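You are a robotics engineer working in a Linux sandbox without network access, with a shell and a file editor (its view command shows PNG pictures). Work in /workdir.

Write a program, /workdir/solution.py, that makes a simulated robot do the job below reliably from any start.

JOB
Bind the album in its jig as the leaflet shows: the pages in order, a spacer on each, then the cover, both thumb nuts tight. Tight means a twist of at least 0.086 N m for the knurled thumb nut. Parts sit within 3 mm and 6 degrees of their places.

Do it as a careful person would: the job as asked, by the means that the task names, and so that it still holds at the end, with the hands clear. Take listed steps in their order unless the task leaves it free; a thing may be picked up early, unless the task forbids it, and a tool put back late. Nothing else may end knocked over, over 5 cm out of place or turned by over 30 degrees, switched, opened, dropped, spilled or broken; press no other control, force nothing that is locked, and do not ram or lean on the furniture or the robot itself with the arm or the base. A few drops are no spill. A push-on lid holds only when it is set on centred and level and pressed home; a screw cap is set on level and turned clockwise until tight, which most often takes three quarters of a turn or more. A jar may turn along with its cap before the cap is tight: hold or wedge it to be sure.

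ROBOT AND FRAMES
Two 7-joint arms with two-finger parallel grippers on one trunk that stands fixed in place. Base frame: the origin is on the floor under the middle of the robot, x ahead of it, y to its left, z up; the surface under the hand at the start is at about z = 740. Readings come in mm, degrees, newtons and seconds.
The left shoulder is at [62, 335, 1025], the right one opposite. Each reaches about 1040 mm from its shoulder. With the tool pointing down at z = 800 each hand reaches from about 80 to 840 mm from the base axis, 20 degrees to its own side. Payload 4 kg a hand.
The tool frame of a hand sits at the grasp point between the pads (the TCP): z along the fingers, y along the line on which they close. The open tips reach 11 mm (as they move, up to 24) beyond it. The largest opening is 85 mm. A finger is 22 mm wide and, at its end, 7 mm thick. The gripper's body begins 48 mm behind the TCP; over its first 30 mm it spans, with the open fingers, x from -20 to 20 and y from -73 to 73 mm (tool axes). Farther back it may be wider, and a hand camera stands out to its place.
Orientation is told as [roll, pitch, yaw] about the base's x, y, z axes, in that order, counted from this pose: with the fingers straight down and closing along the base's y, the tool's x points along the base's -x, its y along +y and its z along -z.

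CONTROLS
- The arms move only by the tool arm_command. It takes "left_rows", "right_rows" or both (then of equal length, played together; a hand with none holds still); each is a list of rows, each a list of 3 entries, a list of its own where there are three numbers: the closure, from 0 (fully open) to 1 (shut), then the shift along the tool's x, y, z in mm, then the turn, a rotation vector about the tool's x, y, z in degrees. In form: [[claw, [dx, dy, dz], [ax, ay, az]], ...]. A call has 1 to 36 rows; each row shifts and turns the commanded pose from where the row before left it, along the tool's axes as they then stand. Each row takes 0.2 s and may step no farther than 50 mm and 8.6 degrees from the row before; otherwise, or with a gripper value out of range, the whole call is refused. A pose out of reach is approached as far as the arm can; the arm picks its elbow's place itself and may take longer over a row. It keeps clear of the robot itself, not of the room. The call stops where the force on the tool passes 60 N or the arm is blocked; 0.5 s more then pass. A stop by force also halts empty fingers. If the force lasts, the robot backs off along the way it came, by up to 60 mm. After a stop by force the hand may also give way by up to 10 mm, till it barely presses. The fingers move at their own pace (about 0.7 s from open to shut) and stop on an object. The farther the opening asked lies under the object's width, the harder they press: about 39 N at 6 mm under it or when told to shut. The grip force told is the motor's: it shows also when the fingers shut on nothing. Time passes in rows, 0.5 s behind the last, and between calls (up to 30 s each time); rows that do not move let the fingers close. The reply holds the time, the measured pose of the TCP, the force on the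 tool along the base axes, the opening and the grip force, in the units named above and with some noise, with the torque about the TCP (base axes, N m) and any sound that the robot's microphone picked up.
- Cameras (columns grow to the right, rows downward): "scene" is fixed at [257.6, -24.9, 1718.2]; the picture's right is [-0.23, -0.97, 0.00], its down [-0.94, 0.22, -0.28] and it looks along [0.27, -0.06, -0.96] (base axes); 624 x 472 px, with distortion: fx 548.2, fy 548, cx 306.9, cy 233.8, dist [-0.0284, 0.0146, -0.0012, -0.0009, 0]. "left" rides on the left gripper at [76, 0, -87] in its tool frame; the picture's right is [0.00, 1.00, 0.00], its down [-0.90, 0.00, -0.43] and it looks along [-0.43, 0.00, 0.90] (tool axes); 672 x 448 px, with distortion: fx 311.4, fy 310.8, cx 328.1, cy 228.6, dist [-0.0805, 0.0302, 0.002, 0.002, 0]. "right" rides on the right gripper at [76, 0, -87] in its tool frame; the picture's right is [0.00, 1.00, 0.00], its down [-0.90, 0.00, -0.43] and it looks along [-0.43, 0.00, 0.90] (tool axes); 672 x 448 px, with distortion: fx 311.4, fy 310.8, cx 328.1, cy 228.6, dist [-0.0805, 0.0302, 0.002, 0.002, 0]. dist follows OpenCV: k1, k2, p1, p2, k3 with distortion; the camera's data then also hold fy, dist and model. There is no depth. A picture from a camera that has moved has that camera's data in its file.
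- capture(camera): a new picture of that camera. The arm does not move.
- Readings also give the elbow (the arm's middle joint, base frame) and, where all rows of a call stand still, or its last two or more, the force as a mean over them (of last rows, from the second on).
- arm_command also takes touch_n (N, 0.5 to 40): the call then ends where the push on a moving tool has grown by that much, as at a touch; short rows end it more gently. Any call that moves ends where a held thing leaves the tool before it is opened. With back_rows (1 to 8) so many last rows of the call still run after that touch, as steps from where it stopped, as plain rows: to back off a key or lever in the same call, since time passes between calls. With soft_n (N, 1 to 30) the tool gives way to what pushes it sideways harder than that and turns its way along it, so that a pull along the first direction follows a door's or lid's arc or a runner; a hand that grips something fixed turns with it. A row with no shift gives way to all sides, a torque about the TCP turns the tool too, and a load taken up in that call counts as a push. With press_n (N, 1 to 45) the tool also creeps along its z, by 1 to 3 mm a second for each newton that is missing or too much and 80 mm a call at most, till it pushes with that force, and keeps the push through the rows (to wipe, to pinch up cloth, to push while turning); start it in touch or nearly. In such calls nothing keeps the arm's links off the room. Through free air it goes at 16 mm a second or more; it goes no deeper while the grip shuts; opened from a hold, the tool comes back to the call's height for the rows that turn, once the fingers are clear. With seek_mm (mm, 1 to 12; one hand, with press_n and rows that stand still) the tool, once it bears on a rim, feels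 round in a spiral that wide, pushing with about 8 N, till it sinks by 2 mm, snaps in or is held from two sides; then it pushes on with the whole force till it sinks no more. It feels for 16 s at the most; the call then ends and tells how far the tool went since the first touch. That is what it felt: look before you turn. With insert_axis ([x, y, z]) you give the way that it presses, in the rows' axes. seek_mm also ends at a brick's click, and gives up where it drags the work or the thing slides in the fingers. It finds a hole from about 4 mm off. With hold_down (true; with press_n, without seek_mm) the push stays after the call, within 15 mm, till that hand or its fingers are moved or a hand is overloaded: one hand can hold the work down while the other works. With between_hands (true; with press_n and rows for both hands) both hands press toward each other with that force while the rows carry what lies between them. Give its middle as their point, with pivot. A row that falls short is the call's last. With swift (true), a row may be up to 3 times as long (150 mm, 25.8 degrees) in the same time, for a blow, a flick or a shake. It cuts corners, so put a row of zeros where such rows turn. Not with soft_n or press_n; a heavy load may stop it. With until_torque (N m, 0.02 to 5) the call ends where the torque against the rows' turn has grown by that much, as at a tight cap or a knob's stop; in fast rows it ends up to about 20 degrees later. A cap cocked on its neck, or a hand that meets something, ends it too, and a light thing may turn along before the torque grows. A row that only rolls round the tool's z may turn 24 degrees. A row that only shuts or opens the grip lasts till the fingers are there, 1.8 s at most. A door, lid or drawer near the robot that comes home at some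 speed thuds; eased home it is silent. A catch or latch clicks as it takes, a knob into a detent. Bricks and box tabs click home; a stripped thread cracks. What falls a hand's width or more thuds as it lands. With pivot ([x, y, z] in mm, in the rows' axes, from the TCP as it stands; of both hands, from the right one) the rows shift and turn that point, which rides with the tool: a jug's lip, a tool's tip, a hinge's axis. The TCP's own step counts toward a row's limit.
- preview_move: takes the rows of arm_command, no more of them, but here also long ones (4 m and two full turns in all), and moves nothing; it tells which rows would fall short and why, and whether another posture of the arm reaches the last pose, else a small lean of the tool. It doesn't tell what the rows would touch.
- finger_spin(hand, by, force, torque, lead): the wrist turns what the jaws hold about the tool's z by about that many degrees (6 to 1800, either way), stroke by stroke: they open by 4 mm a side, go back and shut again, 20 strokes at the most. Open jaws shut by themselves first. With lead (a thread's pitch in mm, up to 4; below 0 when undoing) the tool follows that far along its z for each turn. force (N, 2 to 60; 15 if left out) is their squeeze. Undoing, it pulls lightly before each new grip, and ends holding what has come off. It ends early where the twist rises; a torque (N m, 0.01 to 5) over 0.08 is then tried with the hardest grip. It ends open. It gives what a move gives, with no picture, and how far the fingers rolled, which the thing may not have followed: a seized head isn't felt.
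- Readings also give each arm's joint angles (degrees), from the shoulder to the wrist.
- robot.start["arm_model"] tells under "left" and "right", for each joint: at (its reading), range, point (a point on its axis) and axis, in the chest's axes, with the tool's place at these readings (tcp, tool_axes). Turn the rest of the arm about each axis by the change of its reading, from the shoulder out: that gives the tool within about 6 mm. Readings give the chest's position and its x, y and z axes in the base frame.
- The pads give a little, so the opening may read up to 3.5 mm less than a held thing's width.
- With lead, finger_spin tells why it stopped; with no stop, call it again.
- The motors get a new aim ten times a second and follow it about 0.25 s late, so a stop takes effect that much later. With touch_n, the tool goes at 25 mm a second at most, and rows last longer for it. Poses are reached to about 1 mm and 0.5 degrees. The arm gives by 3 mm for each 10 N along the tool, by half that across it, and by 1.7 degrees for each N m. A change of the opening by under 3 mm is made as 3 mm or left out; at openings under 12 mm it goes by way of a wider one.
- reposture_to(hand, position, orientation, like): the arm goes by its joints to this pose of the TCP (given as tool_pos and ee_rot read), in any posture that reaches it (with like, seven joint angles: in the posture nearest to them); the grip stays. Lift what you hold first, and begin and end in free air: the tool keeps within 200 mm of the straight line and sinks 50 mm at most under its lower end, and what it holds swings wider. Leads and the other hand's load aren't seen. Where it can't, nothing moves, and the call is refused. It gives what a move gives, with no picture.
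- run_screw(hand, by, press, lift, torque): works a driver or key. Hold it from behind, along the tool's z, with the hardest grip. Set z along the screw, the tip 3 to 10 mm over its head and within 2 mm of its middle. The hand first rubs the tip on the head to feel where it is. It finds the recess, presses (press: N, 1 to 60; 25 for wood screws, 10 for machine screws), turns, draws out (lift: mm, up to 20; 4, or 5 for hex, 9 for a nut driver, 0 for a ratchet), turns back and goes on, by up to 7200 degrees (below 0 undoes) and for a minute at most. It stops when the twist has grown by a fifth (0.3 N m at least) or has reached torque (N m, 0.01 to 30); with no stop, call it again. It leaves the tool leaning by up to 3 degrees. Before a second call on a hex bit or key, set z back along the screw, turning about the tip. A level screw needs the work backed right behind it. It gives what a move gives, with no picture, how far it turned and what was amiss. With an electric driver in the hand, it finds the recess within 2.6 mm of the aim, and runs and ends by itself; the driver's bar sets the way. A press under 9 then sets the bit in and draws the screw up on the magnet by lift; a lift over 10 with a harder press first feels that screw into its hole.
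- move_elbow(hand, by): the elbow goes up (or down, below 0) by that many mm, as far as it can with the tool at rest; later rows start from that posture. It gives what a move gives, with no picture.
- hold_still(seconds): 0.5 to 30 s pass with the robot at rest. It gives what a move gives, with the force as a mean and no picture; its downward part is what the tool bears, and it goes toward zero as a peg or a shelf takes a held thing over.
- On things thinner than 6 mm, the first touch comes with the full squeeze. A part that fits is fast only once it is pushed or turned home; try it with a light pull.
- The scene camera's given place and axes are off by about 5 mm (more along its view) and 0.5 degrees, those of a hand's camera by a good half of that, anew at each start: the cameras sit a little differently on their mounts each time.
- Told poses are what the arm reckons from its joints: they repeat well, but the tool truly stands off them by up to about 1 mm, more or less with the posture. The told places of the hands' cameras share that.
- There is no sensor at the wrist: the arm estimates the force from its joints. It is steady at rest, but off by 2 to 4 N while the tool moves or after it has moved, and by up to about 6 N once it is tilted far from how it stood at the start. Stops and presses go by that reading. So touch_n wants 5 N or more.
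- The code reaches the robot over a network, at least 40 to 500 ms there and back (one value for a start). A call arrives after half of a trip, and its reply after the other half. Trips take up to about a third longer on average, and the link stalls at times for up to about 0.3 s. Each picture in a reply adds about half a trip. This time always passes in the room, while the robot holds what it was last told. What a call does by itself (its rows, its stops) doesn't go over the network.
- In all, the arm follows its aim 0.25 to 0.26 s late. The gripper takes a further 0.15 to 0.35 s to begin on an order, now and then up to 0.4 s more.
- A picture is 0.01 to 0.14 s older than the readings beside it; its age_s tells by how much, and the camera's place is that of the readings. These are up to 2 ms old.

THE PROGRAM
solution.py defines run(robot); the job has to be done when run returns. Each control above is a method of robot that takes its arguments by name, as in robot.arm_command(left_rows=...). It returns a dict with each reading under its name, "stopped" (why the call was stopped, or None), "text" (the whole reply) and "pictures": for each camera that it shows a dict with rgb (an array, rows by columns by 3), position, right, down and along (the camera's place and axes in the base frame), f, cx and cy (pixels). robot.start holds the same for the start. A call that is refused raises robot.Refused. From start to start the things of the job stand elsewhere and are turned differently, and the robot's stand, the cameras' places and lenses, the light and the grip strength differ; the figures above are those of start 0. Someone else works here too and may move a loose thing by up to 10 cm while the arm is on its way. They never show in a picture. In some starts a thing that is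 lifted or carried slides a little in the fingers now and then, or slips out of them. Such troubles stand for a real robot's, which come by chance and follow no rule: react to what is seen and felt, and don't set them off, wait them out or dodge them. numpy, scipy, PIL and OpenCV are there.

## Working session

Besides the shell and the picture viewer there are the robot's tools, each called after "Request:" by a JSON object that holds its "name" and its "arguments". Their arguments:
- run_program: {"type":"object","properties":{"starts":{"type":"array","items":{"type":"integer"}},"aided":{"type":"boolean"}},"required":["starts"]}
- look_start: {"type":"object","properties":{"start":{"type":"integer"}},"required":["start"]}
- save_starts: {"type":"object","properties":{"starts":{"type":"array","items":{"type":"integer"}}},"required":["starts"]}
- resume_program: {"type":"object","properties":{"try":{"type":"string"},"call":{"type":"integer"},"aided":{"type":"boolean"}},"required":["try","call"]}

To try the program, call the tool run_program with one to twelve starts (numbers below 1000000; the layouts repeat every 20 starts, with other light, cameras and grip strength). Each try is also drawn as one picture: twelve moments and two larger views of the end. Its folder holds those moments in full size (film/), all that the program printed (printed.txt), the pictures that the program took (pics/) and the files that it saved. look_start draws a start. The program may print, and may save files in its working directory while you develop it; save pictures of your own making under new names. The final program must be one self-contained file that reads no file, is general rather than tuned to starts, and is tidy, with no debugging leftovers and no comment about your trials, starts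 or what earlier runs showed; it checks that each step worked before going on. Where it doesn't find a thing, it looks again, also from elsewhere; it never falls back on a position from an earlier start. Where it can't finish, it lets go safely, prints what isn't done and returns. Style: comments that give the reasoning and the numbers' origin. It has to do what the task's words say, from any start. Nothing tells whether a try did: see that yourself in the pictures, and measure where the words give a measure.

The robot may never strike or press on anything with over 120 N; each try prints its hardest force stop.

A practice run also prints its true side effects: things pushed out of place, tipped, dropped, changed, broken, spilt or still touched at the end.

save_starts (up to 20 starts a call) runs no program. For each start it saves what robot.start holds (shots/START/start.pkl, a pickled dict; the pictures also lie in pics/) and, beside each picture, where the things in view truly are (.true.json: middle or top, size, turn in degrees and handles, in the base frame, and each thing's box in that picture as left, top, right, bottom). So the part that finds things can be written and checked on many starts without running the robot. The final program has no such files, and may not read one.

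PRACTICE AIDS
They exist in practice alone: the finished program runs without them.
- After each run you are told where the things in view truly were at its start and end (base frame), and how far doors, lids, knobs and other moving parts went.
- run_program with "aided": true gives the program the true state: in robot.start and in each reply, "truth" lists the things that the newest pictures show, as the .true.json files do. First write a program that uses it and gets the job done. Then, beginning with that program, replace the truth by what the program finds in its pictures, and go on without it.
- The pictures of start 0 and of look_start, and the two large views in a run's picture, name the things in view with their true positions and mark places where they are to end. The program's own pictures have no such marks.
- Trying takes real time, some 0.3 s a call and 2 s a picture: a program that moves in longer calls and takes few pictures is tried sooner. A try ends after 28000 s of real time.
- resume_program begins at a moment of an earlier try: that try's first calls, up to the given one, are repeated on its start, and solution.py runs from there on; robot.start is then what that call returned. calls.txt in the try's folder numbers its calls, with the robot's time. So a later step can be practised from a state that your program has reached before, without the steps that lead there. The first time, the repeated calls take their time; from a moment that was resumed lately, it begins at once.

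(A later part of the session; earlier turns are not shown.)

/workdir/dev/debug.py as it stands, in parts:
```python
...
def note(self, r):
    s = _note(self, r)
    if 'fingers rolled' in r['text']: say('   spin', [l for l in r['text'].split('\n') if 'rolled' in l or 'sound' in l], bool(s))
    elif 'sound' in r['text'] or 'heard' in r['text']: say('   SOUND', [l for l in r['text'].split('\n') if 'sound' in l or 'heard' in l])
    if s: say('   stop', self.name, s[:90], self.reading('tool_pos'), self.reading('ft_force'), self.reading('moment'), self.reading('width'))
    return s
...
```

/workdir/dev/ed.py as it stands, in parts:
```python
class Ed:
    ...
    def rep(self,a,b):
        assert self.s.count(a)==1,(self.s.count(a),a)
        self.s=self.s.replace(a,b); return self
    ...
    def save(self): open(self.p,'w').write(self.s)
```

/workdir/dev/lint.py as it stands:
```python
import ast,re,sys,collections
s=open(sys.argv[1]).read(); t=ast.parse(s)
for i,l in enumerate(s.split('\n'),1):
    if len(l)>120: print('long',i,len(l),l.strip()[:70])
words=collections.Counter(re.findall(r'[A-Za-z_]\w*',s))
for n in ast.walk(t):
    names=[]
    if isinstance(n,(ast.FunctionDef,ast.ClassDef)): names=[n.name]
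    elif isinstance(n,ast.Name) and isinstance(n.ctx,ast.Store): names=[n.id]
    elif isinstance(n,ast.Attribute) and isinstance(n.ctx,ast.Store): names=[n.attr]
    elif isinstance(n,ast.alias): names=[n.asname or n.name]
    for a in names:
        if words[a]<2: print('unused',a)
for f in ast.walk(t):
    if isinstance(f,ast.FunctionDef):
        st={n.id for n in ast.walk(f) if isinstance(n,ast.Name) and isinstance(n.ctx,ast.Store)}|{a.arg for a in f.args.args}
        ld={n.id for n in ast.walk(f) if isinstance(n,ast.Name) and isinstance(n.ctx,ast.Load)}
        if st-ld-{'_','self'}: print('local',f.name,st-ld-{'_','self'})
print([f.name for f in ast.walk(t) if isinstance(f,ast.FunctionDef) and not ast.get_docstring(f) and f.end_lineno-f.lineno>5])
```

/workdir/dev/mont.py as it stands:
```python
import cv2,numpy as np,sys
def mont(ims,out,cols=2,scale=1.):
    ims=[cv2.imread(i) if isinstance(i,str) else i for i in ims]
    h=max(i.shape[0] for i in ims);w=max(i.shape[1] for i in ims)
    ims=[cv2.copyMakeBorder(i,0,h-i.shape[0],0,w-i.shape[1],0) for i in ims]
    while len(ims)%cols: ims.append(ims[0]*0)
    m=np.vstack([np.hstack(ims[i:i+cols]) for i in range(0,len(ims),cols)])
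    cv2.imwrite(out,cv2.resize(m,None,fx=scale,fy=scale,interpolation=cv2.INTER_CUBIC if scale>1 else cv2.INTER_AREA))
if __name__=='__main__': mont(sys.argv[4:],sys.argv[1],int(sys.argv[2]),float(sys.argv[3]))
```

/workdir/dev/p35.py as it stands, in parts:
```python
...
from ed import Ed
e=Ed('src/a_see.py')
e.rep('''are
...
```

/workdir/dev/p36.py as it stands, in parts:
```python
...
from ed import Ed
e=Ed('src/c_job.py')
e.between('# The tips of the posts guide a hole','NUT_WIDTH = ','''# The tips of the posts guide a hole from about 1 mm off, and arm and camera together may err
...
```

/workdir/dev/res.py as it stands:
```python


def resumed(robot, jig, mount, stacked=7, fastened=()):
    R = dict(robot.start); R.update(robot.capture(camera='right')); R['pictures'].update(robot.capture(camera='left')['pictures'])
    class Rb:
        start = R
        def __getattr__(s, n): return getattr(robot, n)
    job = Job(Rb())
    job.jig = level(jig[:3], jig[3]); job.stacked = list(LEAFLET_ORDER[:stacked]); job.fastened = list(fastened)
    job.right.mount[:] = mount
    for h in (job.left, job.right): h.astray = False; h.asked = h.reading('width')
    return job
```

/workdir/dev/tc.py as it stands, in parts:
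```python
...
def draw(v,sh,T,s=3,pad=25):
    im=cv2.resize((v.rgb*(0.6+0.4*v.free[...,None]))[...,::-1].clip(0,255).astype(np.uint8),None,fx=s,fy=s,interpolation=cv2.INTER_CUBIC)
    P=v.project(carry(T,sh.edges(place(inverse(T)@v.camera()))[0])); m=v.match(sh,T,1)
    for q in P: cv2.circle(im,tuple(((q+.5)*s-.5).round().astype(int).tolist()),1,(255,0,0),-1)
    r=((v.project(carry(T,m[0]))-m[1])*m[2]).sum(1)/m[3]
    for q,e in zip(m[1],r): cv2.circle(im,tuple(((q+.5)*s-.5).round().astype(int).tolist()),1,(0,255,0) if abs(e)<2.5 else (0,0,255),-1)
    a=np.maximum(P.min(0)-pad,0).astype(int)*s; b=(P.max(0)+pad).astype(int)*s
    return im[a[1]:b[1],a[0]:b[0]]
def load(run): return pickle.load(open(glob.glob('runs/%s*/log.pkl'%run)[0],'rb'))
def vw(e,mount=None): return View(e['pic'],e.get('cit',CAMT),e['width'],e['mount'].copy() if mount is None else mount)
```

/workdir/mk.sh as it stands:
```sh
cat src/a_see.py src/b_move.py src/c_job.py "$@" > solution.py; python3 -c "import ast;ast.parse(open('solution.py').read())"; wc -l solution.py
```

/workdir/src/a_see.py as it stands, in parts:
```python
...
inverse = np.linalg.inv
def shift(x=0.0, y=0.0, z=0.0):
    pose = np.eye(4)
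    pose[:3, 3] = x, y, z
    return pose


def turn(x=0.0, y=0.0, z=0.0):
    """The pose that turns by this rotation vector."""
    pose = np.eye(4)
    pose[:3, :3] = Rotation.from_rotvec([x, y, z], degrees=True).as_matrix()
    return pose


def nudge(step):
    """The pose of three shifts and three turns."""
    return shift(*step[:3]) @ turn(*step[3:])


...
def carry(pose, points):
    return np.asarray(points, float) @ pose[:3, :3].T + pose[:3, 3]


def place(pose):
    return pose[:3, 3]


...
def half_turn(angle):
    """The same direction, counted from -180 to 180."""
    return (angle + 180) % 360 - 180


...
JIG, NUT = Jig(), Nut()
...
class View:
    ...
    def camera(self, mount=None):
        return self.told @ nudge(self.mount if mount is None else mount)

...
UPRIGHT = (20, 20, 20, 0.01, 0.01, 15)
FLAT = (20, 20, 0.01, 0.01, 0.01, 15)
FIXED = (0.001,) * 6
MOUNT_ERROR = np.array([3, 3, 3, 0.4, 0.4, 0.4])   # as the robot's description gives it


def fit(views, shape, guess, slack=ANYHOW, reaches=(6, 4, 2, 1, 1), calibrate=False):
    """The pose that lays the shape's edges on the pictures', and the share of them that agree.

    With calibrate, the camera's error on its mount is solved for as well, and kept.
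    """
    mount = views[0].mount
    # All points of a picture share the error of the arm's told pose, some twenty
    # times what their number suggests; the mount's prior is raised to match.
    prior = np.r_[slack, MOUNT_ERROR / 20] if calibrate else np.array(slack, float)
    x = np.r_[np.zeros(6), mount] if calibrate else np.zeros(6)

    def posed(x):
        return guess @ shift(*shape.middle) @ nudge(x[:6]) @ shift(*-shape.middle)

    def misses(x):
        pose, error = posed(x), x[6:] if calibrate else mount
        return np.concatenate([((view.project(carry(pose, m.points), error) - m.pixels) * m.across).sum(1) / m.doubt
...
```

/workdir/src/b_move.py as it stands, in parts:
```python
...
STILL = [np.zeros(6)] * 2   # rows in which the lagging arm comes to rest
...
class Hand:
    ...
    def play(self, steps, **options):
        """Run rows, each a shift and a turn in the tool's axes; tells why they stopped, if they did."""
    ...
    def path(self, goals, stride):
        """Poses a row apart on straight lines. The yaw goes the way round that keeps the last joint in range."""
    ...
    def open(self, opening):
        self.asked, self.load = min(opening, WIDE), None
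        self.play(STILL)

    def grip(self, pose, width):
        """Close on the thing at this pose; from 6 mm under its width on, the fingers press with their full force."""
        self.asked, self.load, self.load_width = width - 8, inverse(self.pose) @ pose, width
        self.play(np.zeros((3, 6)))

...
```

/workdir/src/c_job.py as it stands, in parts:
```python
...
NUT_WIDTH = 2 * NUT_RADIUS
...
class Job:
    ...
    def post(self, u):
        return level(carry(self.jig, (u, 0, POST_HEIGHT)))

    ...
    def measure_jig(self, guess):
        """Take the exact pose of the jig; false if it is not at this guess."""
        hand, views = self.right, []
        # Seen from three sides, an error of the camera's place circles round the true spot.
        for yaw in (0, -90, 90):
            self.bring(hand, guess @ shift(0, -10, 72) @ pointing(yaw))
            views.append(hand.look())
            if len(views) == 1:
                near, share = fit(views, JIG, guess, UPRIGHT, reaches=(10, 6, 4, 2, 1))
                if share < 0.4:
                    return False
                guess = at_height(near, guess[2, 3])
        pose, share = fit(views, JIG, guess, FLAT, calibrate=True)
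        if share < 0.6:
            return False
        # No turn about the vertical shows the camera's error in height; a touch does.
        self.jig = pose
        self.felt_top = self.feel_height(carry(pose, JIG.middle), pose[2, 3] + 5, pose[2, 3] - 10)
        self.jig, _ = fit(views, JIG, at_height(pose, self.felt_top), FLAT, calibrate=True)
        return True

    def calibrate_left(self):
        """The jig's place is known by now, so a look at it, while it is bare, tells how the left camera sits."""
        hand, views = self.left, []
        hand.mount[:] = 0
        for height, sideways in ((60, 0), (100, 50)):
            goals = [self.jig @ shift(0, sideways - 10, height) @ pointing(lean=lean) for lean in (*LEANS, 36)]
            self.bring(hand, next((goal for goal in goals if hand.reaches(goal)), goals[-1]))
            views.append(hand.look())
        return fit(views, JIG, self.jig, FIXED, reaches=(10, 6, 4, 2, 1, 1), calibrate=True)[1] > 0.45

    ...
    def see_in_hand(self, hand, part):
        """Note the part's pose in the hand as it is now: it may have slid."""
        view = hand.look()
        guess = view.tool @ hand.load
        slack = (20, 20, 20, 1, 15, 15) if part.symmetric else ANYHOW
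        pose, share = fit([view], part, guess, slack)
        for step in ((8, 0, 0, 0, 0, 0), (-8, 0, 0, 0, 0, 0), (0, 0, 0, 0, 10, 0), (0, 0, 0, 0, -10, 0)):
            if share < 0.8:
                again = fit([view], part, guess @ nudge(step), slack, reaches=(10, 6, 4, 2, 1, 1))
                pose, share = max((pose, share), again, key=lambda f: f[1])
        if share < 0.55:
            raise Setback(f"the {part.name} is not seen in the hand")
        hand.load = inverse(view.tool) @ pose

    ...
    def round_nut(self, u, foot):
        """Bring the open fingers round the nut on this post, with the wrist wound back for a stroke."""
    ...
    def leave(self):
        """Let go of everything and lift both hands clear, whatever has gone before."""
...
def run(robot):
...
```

View /workdir/pics/ends_036.png

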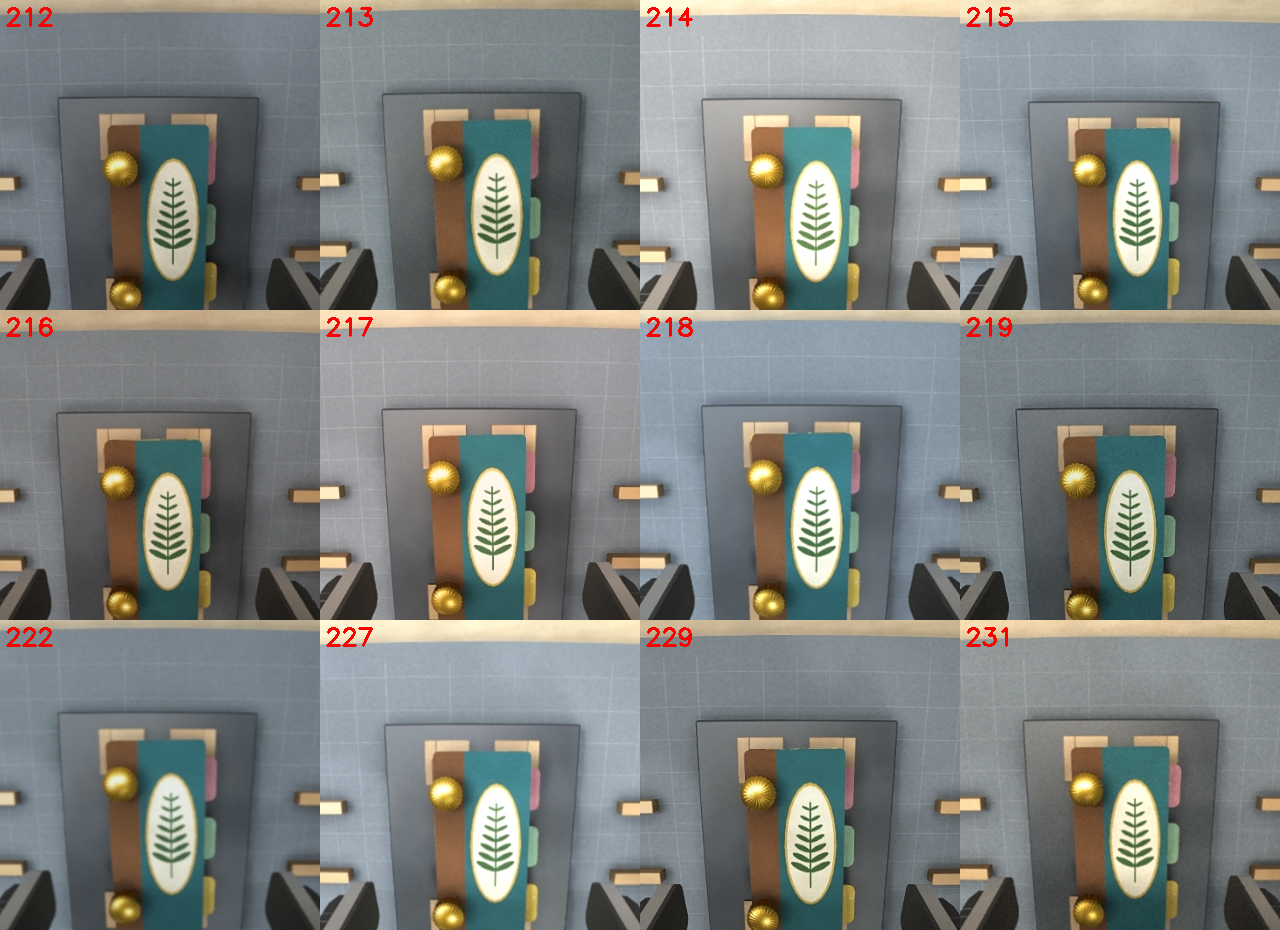

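```bash
cd /workdir && head -20 runs/034_start205/trace.txt | cut -c1-170; cat > dev/t28.py <<'E'
import sys; sys.path.insert(0,'dev')
from tc import *
L=load('034_start205'); J=L[6]['jig']; ims=[]
for i in (1,2,3,4):
    v=vw(L[i],L[6]['mount'].copy() if i<4 else None); print(i,v.mat,np.exp(v.mat[2])-8)
    if i<4: ims.append(draw(v,JIG,J,s=2)); ims.append(cv2.resize((np.dstack([v.likeness['plate'],v.likeness['cream'],v.likeness['wood']])*255).astype(np.uint8),None,fx=.9,fy=.9))
mont(ims,'pics/jig205.png',2,.8)
E
python3 dev/t28.py; tail -12 runs/036_start229/calls.txt; grep calib runs/036_start229/trace.txt
```

```text
   look 0 right [17, 5, -21, 93, 15, 67, -41]
   look 1 right [6, 56, -18, 59, 17, 67, -23]
   fit jig [ 675.08 -161.27  769.26   -0.01   -0.01    0.19] 0.97
   look 2 right [15, 55, 2, 58, -2, 67, -103]
   look 3 right [0, 61, -37, 56, 34, 72, 58]
   calib [ 670.22 -160.03  760.04    0.01   -0.01    0.11] 0.60 [-0.66  0.65  8.21  0.06 -0.04  0.  ]
   look 4 right [55, 14, -14, 81, 22, 78, -72]
   look 5 right [13, 4, 14, 94, -2, 63, 1]
   look 6 right [19, 54, 11, 60, -9, 66, -9]
   fit jig [ 674.9  -161.09  769.52   -0.01   -0.01    0.16] 0.95
   look 7 right [27, 57, 30, 58, -26, 70, -90]
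   look 8 right [10, 56, -10, 57, 9, 68, 71]
   calib [ 670.53 -160.23  760.04    0.     -0.01    0.12] 0.63 [-0.42  0.33  8.19  0.06 -0.03  0.  ]
   stop right stopped in row 9 (right hand): the force on the tool changed by as much as was asked; the  [671.3, -178.8, 784.1] [0.6, 0.6, 2.2] [-0.12, 0.01, 0.23] 0.0
76 feel_height ([ 670.57 -179.23  760.03] 765.04 750.04) -> 760.05
   calib [ 670.53 -160.23  760.09    0.02   -0.01    0.12] 0.64 [-0.41  0.35  8.17  0.05 -0.03  0.  ]
76 find_jig  -> True
   look 9 left [46, 67, -5, 42, 31, 55, -61]
   look 10 left [38, 62, -11, 42, 26, 63, -51]
   calib [ 670.53 -160.23  760.09    0.02   -0.01    0.12] 0.92 [-2.6  -0.49 -3.09  0.02 -0.05 -0.03]
1 [-0.08  0.06  5.1 ] 155.98946
403 924.2 s capture
404 930.1 s arm_command
405 931.8 s arm_command
406 945.4 s finger_spin
407 946.5 s arm_command
408 948.0 s arm_command
409 952.9 s arm_command
410 953.1 s capture
411 954.9 s arm_command
412 956.8 s arm_command
413 957.9 s arm_command
414 961.4 s arm_command
   calib [ 519.13 -109.88  760.01   -0.     -0.03    0.01] 0.93 [ 1.45 -1.65  1.01  0.03  0.07 -0.  ]
   calib [ 519.12 -109.88  759.88   -0.01   -0.04    0.01] 0.93 [ 1.44 -1.69  1.13  0.03  0.07 -0.  ]
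   calib [ 519.12 -109.88  759.88   -0.01   -0.04    0.01] 0.96 [-2.39 -0.46  0.27  0.06 -0.07  0.07]
58 calibrate_left  -> TrueTraceback (most recent call last):
    m, n = a.shape[-2:]
    ^^^^
ValueError: not enough values to unpack (expected 2, got 0)

During handling of the above exception, another exception occurred:

Traceback (most recent call last):
  File "/workdir/dev/t28.py", line 6, in <module>
    if i<4: ims.append(draw(v,JIG,J,s=2)); ims.append(cv2.resize((np.dstack([v.likeness['plate'],v.likeness['cream'],v.likeness['wood']])*255).astype(np.uint8),None,fx=.9,fy=.9))
                       ~~~~^^^^^^^^^^^^^
  File "/workdir/dev/tc.py", line 21, in draw
    P=v.project(carry(T,sh.edges(place(inverse(T)@v.camera()))[0])); m=v.match(sh,T,1)
                                       ~~~~~~~^^^
numpy.linalg.LinAlgError: 0-dimensional array given. Array must be at least two-dimensional
```

View /workdir/pics/jig205.png

```text
The path /workdir/pics/jig205.png does not exist. Please provide a valid path.
```

```bash
cd /workdir && cat > dev/t29.py <<'E'
import sys,re; sys.path.insert(0,'dev')
from tc import *
import a_see
def at_height(p,z): return shift(z=z-p[2,3])@p
def one(run):
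    L=load(run); J=[e['jig'] for e in L if e['jig'] is not None][-1]
    E=[e for e in L if e['by']=='measure_jig'][-3:]; F=[e for e in L if e['by']=='calibrate_left'][-2:]
    out=[run]
    for me,reaches in VAR:
        a_see.MOUNT_ERROR[:]=me
        m=np.zeros(6); V=[vw(e,m) for e in E]
        near,s=fit(V[:1],JIG,J,UPRIGHT,reaches=(10,6,4,2,1))
        p,s=fit(V,JIG,at_height(near,760),FLAT,reaches=reaches,calibrate=True)
        p,s2=fit(V,JIG,at_height(p,J[2,3]),FLAT,calibrate=True)
        ml=np.zeros(6); W=[vw(e,ml) for e in F]
        _,s3=fit(W,JIG,p,FIXED,reaches=(10,6,4,2,1,1),calibrate=True)
        out.append('| %.2f %.2f d %4.1f %4.1f m %s  L %.2f %s'%(s,s2,*(place(p)-place(J))[:2],m[:3].round(1),s3,ml[:3].round(1)))
    return ' '.join(out)
VAR=[([3,3,3,.4,.4,.4],(6,4,2,1,1)),([3,3,12,.4,.4,.4],(10,6,4,2,1,1))]
if __name__=='__main__':
    from multiprocessing import Pool
    cv2.setNumThreads(1)
    runs=[d[5:] for a in sys.argv[1:] for d in sorted(glob.glob('runs/%s_*'%a))]
    with Pool(2) as p:
        for l in p.imap(one,runs): print(l[9:],flush=True)
E
time python3 dev/t29.py 033 034 036
```

```text
115 | 0.93 0.93 d  0.0  0.0 m [ 1.7 -0.7  0.5]  L 0.94 [-0.7  0.3  2.8] | 0.93 0.93 d  0.0  0.0 m [ 1.7 -0.7  0.5]  L 0.94 [-0.8  0.2  3.1]
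117 | 0.93 0.93 d -0.0  0.0 m [-0.8  2.8  0.8]  L 0.94 [0.2 0.8 0.9] | 0.93 0.93 d -0.0  0.0 m [-0.8  2.8  0.9]  L 0.94 [0.1 0.8 0.9]
118 | 0.94 0.94 d -0.0  0.0 m [ 0.5 -1.5 -6.5]  L 0.96 [ 2.  -1.1  3.1] | 0.95 0.95 d  0.0  0.0 m [ 0.5 -1.6 -7. ]  L 0.96 [ 1.9 -1.1  3.3]
119 | 0.82 0.82 d  0.0  0.0 m [ 0.4 -0.9 -0.1]  L 0.96 [ 0.8  1.8 -4.6] | 0.82 0.82 d -0.0  0.0 m [ 0.4 -0.9 -0.1]  L 0.97 [ 0.9  1.9 -5. ]
120 | 0.95 0.95 d  0.0 -0.0 m [-0.5 -1.9  1. ]  L 1.00 [-3.  -1.9 -3.4] | 0.95 0.95 d -0.0 -0.0 m [-0.5 -1.9  1. ]  L 1.00 [-2.9 -1.9 -3.7]
121 | 0.95 0.95 d  0.0 -0.0 m [-0.2 -0.1  1.8]  L 0.90 [3.8 2.8 3.5] | 0.95 0.95 d -0.0 -0.0 m [-0.2 -0.1  1.8]  L 0.93 [3.7 2.7 3.8]
122 | 0.95 0.95 d -0.0  0.0 m [ 0.6 -1.8  2.7]  L 0.95 [ 0.7 -0.5 -1.3] | 0.96 0.95 d -0.0 -0.0 m [ 0.6 -1.8  2.8]  L 0.96 [ 0.8 -0.4 -1.4]
123 | 0.92 0.92 d  0.0 -0.0 m [-0.3  1.3  3.3]  L 0.94 [ 1.9 -1.9  8. ] | 0.94 0.94 d  0.0 -0.0 m [-0.3  1.3  3.5]  L 1.00 [ 2.  -2.2  8.7]
124 | 0.92 0.91 d -0.0 -0.0 m [-0.1  0.2  4.6]  L 0.85 [-1.4 -1.9 -1.4] | 0.93 0.93 d -0.0 -0.0 m [-0.1  0.2  4.9]  L 0.83 [-1.3 -1.9 -1.5]
125 | 0.94 0.93 d -0.0  0.0 m [-2.   1.7 -2.6]  L 0.91 [ 2.7 -1.  -3.2] | 0.92 0.92 d -0.0  0.0 m [-2.   1.7 -2.8]  L 0.88 [ 2.8 -1.1 -3.6]
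126 | 0.91 0.91 d -0.0  0.0 m [2.3 0.3 6. ]  L 0.91 [ 3.5 -1.4 -2.8] | 0.93 0.93 d -0.0 -0.0 m [2.3 0.3 6.4]  L 0.90 [ 3.6 -1.4 -3.3]
129 | 0.95 0.95 d  0.0 -0.0 m [ 1.   0.7 -1.3]  L 0.96 [0.5 1.5 3.1] | 0.95 0.95 d  0.0 -0.0 m [ 1.   0.7 -1.4]  L 0.97 [0.4 1.5 3.3]
200 | 0.93 0.93 d  0.0 -0.0 m [-0.2  1.   1.1]  L 0.94 [-4.3  0.1 -3.3] | 0.94 0.94 d -0.0  0.0 m [-0.2  1.   1.1]  L 0.91 [-4.1  0.2 -3.6]
201 | 0.95 0.94 d -0.0 -0.0 m [-0.3 -1.   2.1]  L 0.91 [1.  0.4 3.4] | 0.96 0.96 d  0.0 -0.0 m [-0.3 -1.   2.3]  L 0.95 [0.9 0.4 3.9]
202 | 0.95 0.96 d -0.0 -0.0 m [-2.9 -1.7  1.5]  L 0.96 [ 3.1  0.5 -2.9] | 0.96 0.96 d -0.0 -0.0 m [-2.9 -1.7  1.6]  L 0.96 [ 3.2  0.5 -3.1]
203 | 0.95 0.95 d -0.0  0.0 m [-0.4  1.5  3.3]  L 1.00 [-1.6 -2.1 -1.2] | 0.95 0.95 d -0.0 -0.0 m [-0.4  1.5  3.4]  L 1.00 [-1.6 -2.1 -1.3]
204 | 0.90 0.90 d  0.0  0.0 m [-0.2 -0.3 -1.1]  L 0.86 [1.7 0.6 6.8] | 0.89 0.89 d  0.0  0.0 m [-0.2 -0.3 -1.2]  L 0.93 [1.7 0.7 7.5]
205 | 0.64 0.65 d -0.0 -0.0 m [-0.4  0.4  8.2]  L 0.92 [-2.6 -0.5 -3.1] | 0.93 0.93 d -0.6  0.0 m [-0.6  0.2 10.5]  L 0.92 [-2.5  0.1 -3.5]
206 | 0.89 0.89 d  0.0 -0.0 m [-0.4 -0.2  7.9]  L 0.94 [-2.6 -0.9  1. ] | 0.94 0.94 d  0.0 -0.0 m [-0.4 -0.2  8.4]  L 0.94 [-2.6 -0.9  1.2]
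207 | 0.92 0.92 d  0.0 -0.0 m [-0.3 -0.4  3.2]  L 0.94 [-2.  -1.4 -3. ] | 0.94 0.94 d  0.0 -0.0 m [-0.3 -0.3  3.4]  L 0.95 [-1.9 -1.4 -3.2]
208 | 0.89 0.89 d -0.0 -0.0 m [ 0.8 -5.   4. ]  L 0.98 [-0.   0.   0.4] | 0.94 0.94 d -0.0 -0.1 m [ 0.8 -4.9  4.3]  L 0.98 [0.  0.  0.5]
209 | 0.94 0.94 d -0.0  0.0 m [ 0.5 -2.1 -0.6]  L 0.94 [-1.8  1.9 -1.1] | 0.94 0.94 d -0.0  0.0 m [ 0.5 -2.1 -0.6]  L 0.93 [-1.8  1.9 -1.2]
210 | 0.95 0.95 d -0.0  0.0 m [ 1.1 -0.   1.3]  L 0.85 [-1.1  0.1 -3. ] | 0.95 0.95 d -0.0  0.0 m [ 1.1 -0.   1.4]  L 0.84 [-1.   0.2 -3.3]
211 | 0.93 0.92 d -0.0  0.0 m [-0.7 -2.6 -4.1]  L 0.73 [-0.2  0.7  5. ] | 0.94 0.94 d -0.0 -0.1 m [-0.7 -2.6 -4.4]  L 0.91 [-0.2  0.5  5.8]
212 | 0.94 0.94 d  0.0 -0.0 m [0.1 0.4 2.7]  L 0.79 [ 0.3 -3.1 -1.3] | 0.94 0.94 d  0.0 -0.0 m [0.1 0.3 2.9]  L 0.79 [ 0.3 -3.  -1.5]
213 | 0.90 0.90 d -0.0 -0.0 m [-1.1  3.6  0.6]  L 0.85 [ 1.8 -1.   4.7] | 0.90 0.90 d  0.0 -0.0 m [-1.1  3.6  0.6]  L 0.88 [ 1.7 -1.1  5. ]
214 | 0.95 0.95 d -0.0 -0.0 m [-1.  -1.1  0.4]  L 0.97 [3.4 3.3 0. ] | 0.95 0.95 d  0.0 -0.0 m [-1.  -1.1  0.4]  L 0.98 [3.4 3.3 0. ]
215 | 0.97 0.97 d -0.0 -0.0 m [-3.  -0.3 -7.3]  L 0.96 [-1.1 -2.  -0.8] | 0.96 0.96 d  0.1  0.0 m [-2.9 -0.4 -7.9]  L 0.97 [-1.1 -2.  -0.9]
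216 | 0.95 0.95 d -0.0 -0.0 m [ 2.2 -0.7 -3.8]  L 0.96 [ 2.5  1.5 -1.8] | 0.94 0.94 d  0.0 -0.0 m [ 2.2 -0.7 -4. ]  L 0.96 [ 2.6  1.5 -2. ]
217 | 0.95 0.95 d -0.0 -0.0 m [-0.3  1.3 -3.3]  L 0.96 [-0.3  2.1  0.4] | 0.95 0.95 d -0.0  0.0 m [-0.3  1.4 -3.5]  L 0.96 [-0.3  2.1  0.4]
218 | 0.93 0.93 d -0.0 -0.0 m [-0.9  1.8  1.7]  L 0.81 [-1.   0.6  3.5] | 0.95 0.95 d -0.0 -0.0 m [-0.9  1.8  1.8]  L 0.88 [-1.1  0.6  4.2]
219 | 0.95 0.95 d -0.0  0.0 m [ 0.8 -0.8  2.4]  L 0.87 [ 1.2  1.5 -1.2] | 0.95 0.95 d -0.0 -0.0 m [ 0.8 -0.9  2.5]  L 0.85 [ 1.2  1.6 -1.3]
222 | 0.96 0.96 d -0.0  0.0 m [-0.6  2.2 -0.5]  L 0.98 [ 0.8 -0.   0.6] | 0.96 0.95 d -0.0  0.0 m [-0.6  2.2 -0.5]  L 0.97 [ 0.8 -0.   0.7]
227 | 0.96 0.96 d -0.0 -0.0 m [-1.4 -1.8 -2.3]  L 0.96 [-0.7 -0.8 -1.3] | 0.96 0.96 d -0.0 -0.0 m [-1.4 -1.8 -2.5]  L 0.96 [-0.7 -0.7 -1.4]
229 | 0.93 0.93 d -0.0  0.0 m [ 1.4 -1.7  1.1]  L 0.96 [-2.4 -0.4  0.3] | 0.94 0.93 d -0.0  0.0 m [ 1.4 -1.7  1.2]  L 0.96 [-2.4 -0.4  0.3]
231 | 0.97 0.97 d -0.0 -0.0 m [-0.7  0.1 -3.2]  L 0.94 [ 2.1 -3.5  3.7] | 0.97 0.97 d -0.0 -0.0 m [-0.7  0.  -3.4]  L 0.97 [ 2.  -3.5  4.1]
real	0m54.091s
user	1m43.455s
sys	0m3.053s
```

```bash
cd /workdir && cat > dev/t30.py <<'E'
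import sys,re; sys.path.insert(0,'dev')
from tc import *
import a_see
def at_height(p,z): return shift(z=z-p[2,3])@p
def calib(V,W,J,m,ml,reaches):
    g=J@shift(4,-4,0)@turn(z=3)
    near,s0=fit(V[:1],JIG,g,UPRIGHT,reaches=(10,6,4,2,1))
    p,s=fit(V,JIG,at_height(near,760),FLAT,reaches=reaches,calibrate=True)
    p,s2=fit(V,JIG,at_height(p,J[2,3]),FLAT,calibrate=True)
    _,s3=fit(W,JIG,p,FIXED,reaches=(10,6,4,2,1,1),calibrate=True)
    return p,s0,s,s3
def one(run):
    rng=np.random.default_rng(int(run[-3:]))
    L=load(run); J=[e['jig'] for e in L if e['jig'] is not None][-1]
    m=np.zeros(6); ml=np.zeros(6)
    V=[vw(e,m) for e in [e for e in L if e['by']=='measure_jig'][-3:]]; W=[vw(e,ml) for e in [e for e in L if e['by']=='calibrate_left'][-2:]]
    a_see.MOUNT_ERROR[:]=[3,3,12,.4,.4,.4]
    J,*_=calib(V,W,J,m,ml,(10,6,4,2,1,1)); true=[v.camera() for v in V+W]; out=[]
    for k in range(4):
        e=rng.normal(size=6)*[3.5,3.5,9,.4,.4,.4]; e[2]=np.clip(e[2],-17,17)
        for v,T in zip(V+W,true): v.told=T@inverse(nudge(e))
        row=[e]
        for me,reaches in VAR:
            a_see.MOUNT_ERROR[:]=me; m[:]=0; ml[:]=0
            p,s0,s,s3=calib(V,W,J,m,ml,reaches)
            # error of a point 120 mm before the camera
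            q=[0,30,120]; err=lambda x: np.linalg.norm(carry(nudge(x),q)-carry(nudge(e),q))
            row.append([s0,s,s3,np.linalg.norm((place(p)-place(J))[:2]),err(m),err(ml)])
        out.append(row)
    return out
VAR=[([3,3,3,.4,.4,.4],(6,4,2,1,1)),([3,3,12,.4,.4,.4],(10,6,4,2,1,1)),([6,6,12,.4,.4,.4],(10,6,4,2,1,1)),([6,6,12,.8,.8,.8],(10,6,4,2,1,1))]
if __name__=='__main__':
    from multiprocessing import Pool
    cv2.setNumThreads(1)
    runs=[d[5:] for a in sys.argv[1:] for d in sorted(glob.glob('runs/%s_*'%a))]
    with Pool(2) as p: R=sum(p.map(one,runs),[])
    for k,v in enumerate(VAR):
        A=np.array([r[k+1] for r in R]); print(v,'\n  min shares',A[:,:3].min(0),'p5',np.percentile(A[:,:3],5,axis=0),'fails',(A[:,0]<.4).sum(),(A[:,1]<.6).sum(),(A[:,2]<.45).sum(),'of',len(A),'\n  err med',np.median(A[:,3:],0),'p95',np.percentile(A[:,3:],95,axis=0),'max',A[:,3:].max(0))
E
time python3 dev/t30.py 034 036
```

```text
([3, 3, 3, 0.4, 0.4, 0.4], (6, 4, 2, 1, 1)) 
  min shares [0.22 0.12 0.06] p5 [0.71 0.18 0.12] fails 3 36 40 of 96 
  err med [0.2  1.3  2.74] p95 [ 7.78 17.13 17.46] max [15.01 19.34 18.9 ]
([3, 3, 12, 0.4, 0.4, 0.4], (10, 6, 4, 2, 1, 1)) 
  min shares [0.22 0.45 0.15] p5 [0.71 0.82 0.71] fails 3 2 2 of 96 
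  err med [0.1  0.62 0.73] p95 [0.22 1.43 1.82] max [11.28 10.84 20.35]
([6, 6, 12, 0.4, 0.4, 0.4], (10, 6, 4, 2, 1, 1)) 
  min shares [0.22 0.45 0.15] p5 [0.71 0.81 0.73] fails 3 2 2 of 96 
  err med [0.09 0.61 0.68] p95 [0.2  1.35 1.75] max [10.86 10.33 18.25]
([6, 6, 12, 0.8, 0.8, 0.8], (10, 6, 4, 2, 1, 1)) 
  min shares [0.22 0.45 0.16] p5 [0.71 0.88 0.79] fails 3 2 2 of 96 
  err med [0.08 0.44 0.49] p95 [0.2  0.91 1.26] max [10.74 10.34 18.37]
real	1m53.427s
user	3m42.037s
sys	0m1.078s
```

```bash
cd /workdir && cat > dev/p37.py <<'E'
import sys; sys.path.insert(0,'dev')
from ed import Ed
e=Ed('src/a_see.py')
e.rep('''MOUNT_ERROR = np.array([3, 3, 3, 0.4, 0.4, 0.4])   # as the robot's description gives it
''','''MOUNT_ERROR = np.array([3, 3, 8, 0.4, 0.4, 0.4])   # as the robot's description gives it: most along the view
FROM_AFAR = (10, 6, 4, 2, 1, 1)         # mm either way in which edges are sought, round by round, after a poor guess
''')
e.rep('''    # All points of a picture share the error of the arm's told pose, some twenty
    # times''','''    # All points of a picture share the error of the arm's told pose, about a dozen
    # times''')
e.rep('MOUNT_ERROR / 20','MOUNT_ERROR / 12').save()
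e=Ed('src/c_job.py')
e.rep('fit(views, JIG, guess, UPRIGHT, reaches=(10, 6, 4, 2, 1))','fit(views, JIG, guess, UPRIGHT, FROM_AFAR)')
e.rep('fit(views, JIG, guess, FLAT, calibrate=True)','fit(views, JIG, guess, FLAT, FROM_AFAR, calibrate=True)')
e.rep('FIXED, reaches=(10, 6, 4, 2, 1, 1), calibrate=True)','FIXED, FROM_AFAR, calibrate=True)')
e.rep('slack, reaches=(10, 6, 4, 2, 1, 1))','slack, FROM_AFAR)').save()
E
python3 dev/p37.py && sed -e 's/\[3,3,12,.4,.4,.4\]/[3,3,8,.4,.4,.4]/' -e 's/^VAR=.*/VAR=[([3,3,8,.4,.4,.4],(10,6,4,2,1,1))]/' -e 's/reaches=(10,6,4,2,1))/reaches=FROM_AFAR)/' -e 's/range(4)/range(8)/' dev/t30.py > dev/t31.py && cat >> dev/t31.py <<'E'
    for r in R:
        if r[1][0]<.6 or r[1][1]<.7 or r[1][2]<.6 or max(r[1][3:])>2.5: print(r[0],np.array(r[1]))
E
python3 dev/t31.py 034 036; sed -e 's/^VAR=.*/VAR=[([3,3,8,.4,.4,.4],(10,6,4,2,1,1))]/' dev/t29.py > dev/t32.py; python3 dev/t32.py 033 034 036 | awk '{print $1,$3,$4,$6,$7}' | tr '\n' ';'
```

```text
([3, 3, 8, 0.4, 0.4, 0.4], (10, 6, 4, 2, 1, 1)) 
  min shares [0.1  0.45 0.16] p5 [0.55 0.88 0.79] fails 8 2 2 of 192 
  err med [0.08 0.47 0.52] p95 [0.19 1.05 1.49] max [11.16 10.74 17.74]
[5.54 2.74 9.69 0.53 0.4  0.57] [0.28 0.93 0.94 0.08 0.53 0.52]
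[  6.75  -2.13 -17.    -0.32   0.69   0.11] [ 0.22  0.47  0.16 10.38  9.45 17.74]
[-4.98 -4.27 -6.95  0.21 -0.13  0.03] [1.   0.67 0.98 0.02 0.09 0.15]
[ 4.56 -1.44 12.48 -0.4   0.9  -0.59] [0.24 0.94 0.95 0.11 0.21 0.42]
[-4.07 -6.32 -0.41  0.49 -0.21 -0.36] [0.97 0.67 0.98 0.06 0.19 0.32]
[ 6.17 -1.98 -8.55  0.35  0.27 -0.18] [0.1  0.94 0.98 0.04 0.26 0.46]
[ -0.97  -5.29 -12.45   0.3   -0.24  -0.23] [0.97 0.68 0.98 0.01 0.27 0.17]
[  8.13  -5.04 -13.41  -0.21   0.07   0.06] [0.24 0.92 0.96 0.11 0.51 0.55]
[10.04 -2.11  9.41 -0.29  0.06  0.31] [0.46 0.93 0.83 0.13 0.39 0.88]
[  7.43   2.09 -12.41  -0.26  -0.64   0.07] [0.25 0.9  0.92 0.16 0.83 1.46]
[ 7.26 -0.57 17.   -0.29 -0.01  0.15] [0.27 0.91 0.93 0.08 0.46 0.34]
[  5.22  -2.76 -13.08  -0.62   1.04   0.5 ] [0.33 0.9  0.91 0.14 1.06 1.05]
[  4.77 -10.22   6.59   0.34  -0.05   0.68] [ 0.41  0.45  0.34 11.16 10.74 14.25]
115 0.93 0.93 0.0 -0.0;117 0.93 0.93 -0.0 0.0;118 0.95 0.95 0.0 0.0;119 0.82 0.82 -0.0 -0.0;120 0.95 0.95 0.0 0.0;121 0.95 0.95 0.0 0.0;122 0.95 0.95 -0.0 -0.0;123 0.94 0.94 0.0 -0.0;124 0.93 0.93 -0.0 -0.0;125 0.92 0.92 -0.0 0.0;126 0.93 0.93 -0.0 -0.0;129 0.95 0.95 0.0 -0.0;200 0.94 0.94 -0.0 0.0;201 0.97 0.97 0.0 -0.0;202 0.96 0.96 -0.0 0.0;203 0.95 0.95 -0.0 -0.0;204 0.89 0.90 0.0 0.0;205 0.94 0.94 -0.6 0.0;206 0.94 0.94 0.0 -0.0;207 0.94 0.94 0.0 -0.0;208 0.94 0.94 0.0 -0.1;209 0.94 0.94 -0.0 -0.0;210 0.95 0.95 -0.0 0.0;211 0.95 0.95 -0.0 -0.0;212 0.94 0.94 0.0 -0.0;213 0.91 0.91 0.0 0.0;214 0.95 0.95 0.0 -0.0;215 0.96 0.96 0.1 0.0;216 0.94 0.94 -0.0 -0.0;217 0.95 0.95 -0.0 0.0;218 0.95 0.95 -0.0 -0.0;219 0.95 0.95 -0.0 -0.0;222 0.96 0.96 -0.0 0.0;227 0.96 0.95 0.0 0.0;229 0.94 0.94 -0.0 0.0;231 0.97 0.97 -0.0 0.0;
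```

```bash
cd /workdir && cat > dev/e31.py <<'E'
def angle(job, u):
    T = job.robot.capture(camera='right')['truth']
    P = place(job.post(u))[:2]
    a = [t['yaw'] for t in T if 'nut' in t['name'] and np.linalg.norm(np.array(t['centre'][:2]) - P) < 5]
    b = [t['yaw'] for t in T if t['name'] == 'front cover']
    return a[0] - (b[0] + 90 if b else 0) if a else np.nan
def _run(robot):
    job = resumed(robot, JIGPOSE, MOUNT, 7, [36.0, -36.0])
    hand = job.right
    for u in (36., -36.):
        job.round_nut(u, job.stack_top); a0 = angle(job, u); out = []
        for torque in (.086, .086, .086, .17):
            job.round_nut(u, job.stack_top); hand.grip(at_height(job.post(u), job.stack_top + 6), NUT_WIDTH)
            hand.play([(0, 0, 0, 0, 0, -15)] * 5 + STILL); hand.open(28); a1 = angle(job, u)
            for k in range(3):
                job.round_nut(u, job.stack_top)
                s = hand.note(robot.finger_spin(hand='right', by=180, force=30, torque=torque, lead=3)); hand.open(28)
                if s: break
            out.append('%.3f: undone to %+.0f, stops at %+.0f' % (torque, half_turn(a1 - a0), half_turn(angle(job, u) - a0)))
        print(u, 'final angle', a0, out)
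    job.leave()
E
echo "JIGPOSE, MOUNT = (519.12, -109.88, 759.88, .01), [1.44, -1.69, 1.13, 0.03, 0.07, 0]" > dev/k.py; sh mk.sh dev/debug.py dev/res.py dev/k.py dev/e31.py; grep calib runs/036_start214/trace.txt; tail -7 runs/036_start214/calls.txt
```

```text
1469 solution.py
   calib [569.33 -60.08 760.     0.01  -0.02  -0.13] 0.95 [-1.05 -0.92  0.06 -0.02  0.01  0.03]
   calib [569.32 -60.08 759.64   0.02  -0.02  -0.13] 0.95 [-1.04 -1.05  0.36 -0.01  0.    0.03]
   calib [569.32 -60.08 759.64   0.01  -0.02  -0.13] 0.98 [ 3.42  3.33 -0.01 -0.23  0.06  0.07]
58 calibrate_left  -> True
387 841.2 s arm_command
388 844.0 s arm_command
389 844.0 s capture
390 845.9 s arm_command
391 847.7 s arm_command
392 848.6 s arm_command
393 852.2 s arm_command
```

Request:
{"name": "resume_program", "arguments": {"try": "036_start229", "call": 410, "aided": true}}

```text
start 229: the program ran to its end; ended at 1220 s after 97 calls; force stops 0; side effects: none; picture: runs/037_start229/film.png
truly, at the start (base frame, mm): pink album page middle [520.0, -352.0, 760.0], turned -88.0 degrees; spacer strip middle [520.0, 67.0, 759.0], turned -90.0 degrees; green album page middle [520.0, 141.0, 760.0], turned -92.0 degrees; spacer strip middle [520.0, 220.0, 759.0], turned -90.0 degrees; yellow album page middle [520.0, -6.0, 760.0], turned -89.0 degrees; spacer strip middle [520.0, -428.0, 759.0], turned -90.0 degrees; front cover middle [520.0, -255.0, 759.0], turned -91.0 degrees; knurled thumb nut middle [407.0, -436.0, 754.0], turned -164.0 degrees; knurled thumb nut middle [306.0, -225.0, 749.0], turned -86.0 degrees; back cover middle [520.0, -130.0, 771.0], turned -90.0 degrees; album project board middle [480.0, -130.0, 750.0], turned -90.0 degrees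; album leaflet middle [789.0, -112.0, 873.0], turned -84.0 degrees
truly, at the end (base frame, mm): pink album page middle [520.0, -133.0, 762.0], turned -90.0 degrees; green album page middle [521.0, -134.0, 767.0], turned -88.0 degrees; yellow album page middle [521.0, -134.0, 772.0], turned -88.0 degrees; front cover middle [521.0, -130.0, 776.0], turned -89.0 degrees; knurled thumb nut middle [484.0, -111.0, 784.0], turned -43.0 degrees; knurled thumb nut middle [556.0, -110.0, 784.0], turned 87.0 degrees
36.0 final angle 92.0 ['0.086: undone to +63, stops at +25', '0.086: undone to +103, stops at +19', '0.086: undone to +94, stops at +7', '0.170: undone to +63, stops at -6']
-36.0 final angle -45.0 ['0.086: undone to +67, stops at +24', '0.086: undone to +101, stops at +10', '0.086: undone to +66, stops at +23', '0.170: undone to +98, stops at +1']
```

```bash
cd /workdir && sh mk.sh && python3 dev/lint.py solution.py && grep -n -i "open(\|pickle\|truth\|debug\|import \|start\b\|trial\|runs\b" solution.py | grep -v "hand.open(" ; cp solution.py dev/sol_final1.py
```

```text
1370 solution.py
['run', '__init__', '__init__', '__init__', '__init__', '__init__']
10:from collections import namedtuple
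11:from contextlib import suppress
12:from itertools import product
14:import cv2
15:import numpy as np
16:from scipy.spatial.transform import Rotation
166:# midway between its holes; u (x) runs along the spine and v (y) points off it.
678:            start, end = (turn(z=-tool_yaw(pose)) @ shift(*-place(pose)) @ pose for pose in (here, goal))
679:            tipping, way = step_between(start, end)[3:], place(goal) - place(here)
682:            poses += [level(place(here) + s * way, yaw + s * swing) @ start @ turn(*s * tipping)
722:    def open(self, opening):
773:        readings = dict(robot.start)
976:                start = level(centre, heading(guess)) @ turn(roll, pitch) @ shift(*-part.middle)
977:                pose, share = fit([view], part, start, slack, reaches=(7, 5, 3, 2, 1, 1))
```

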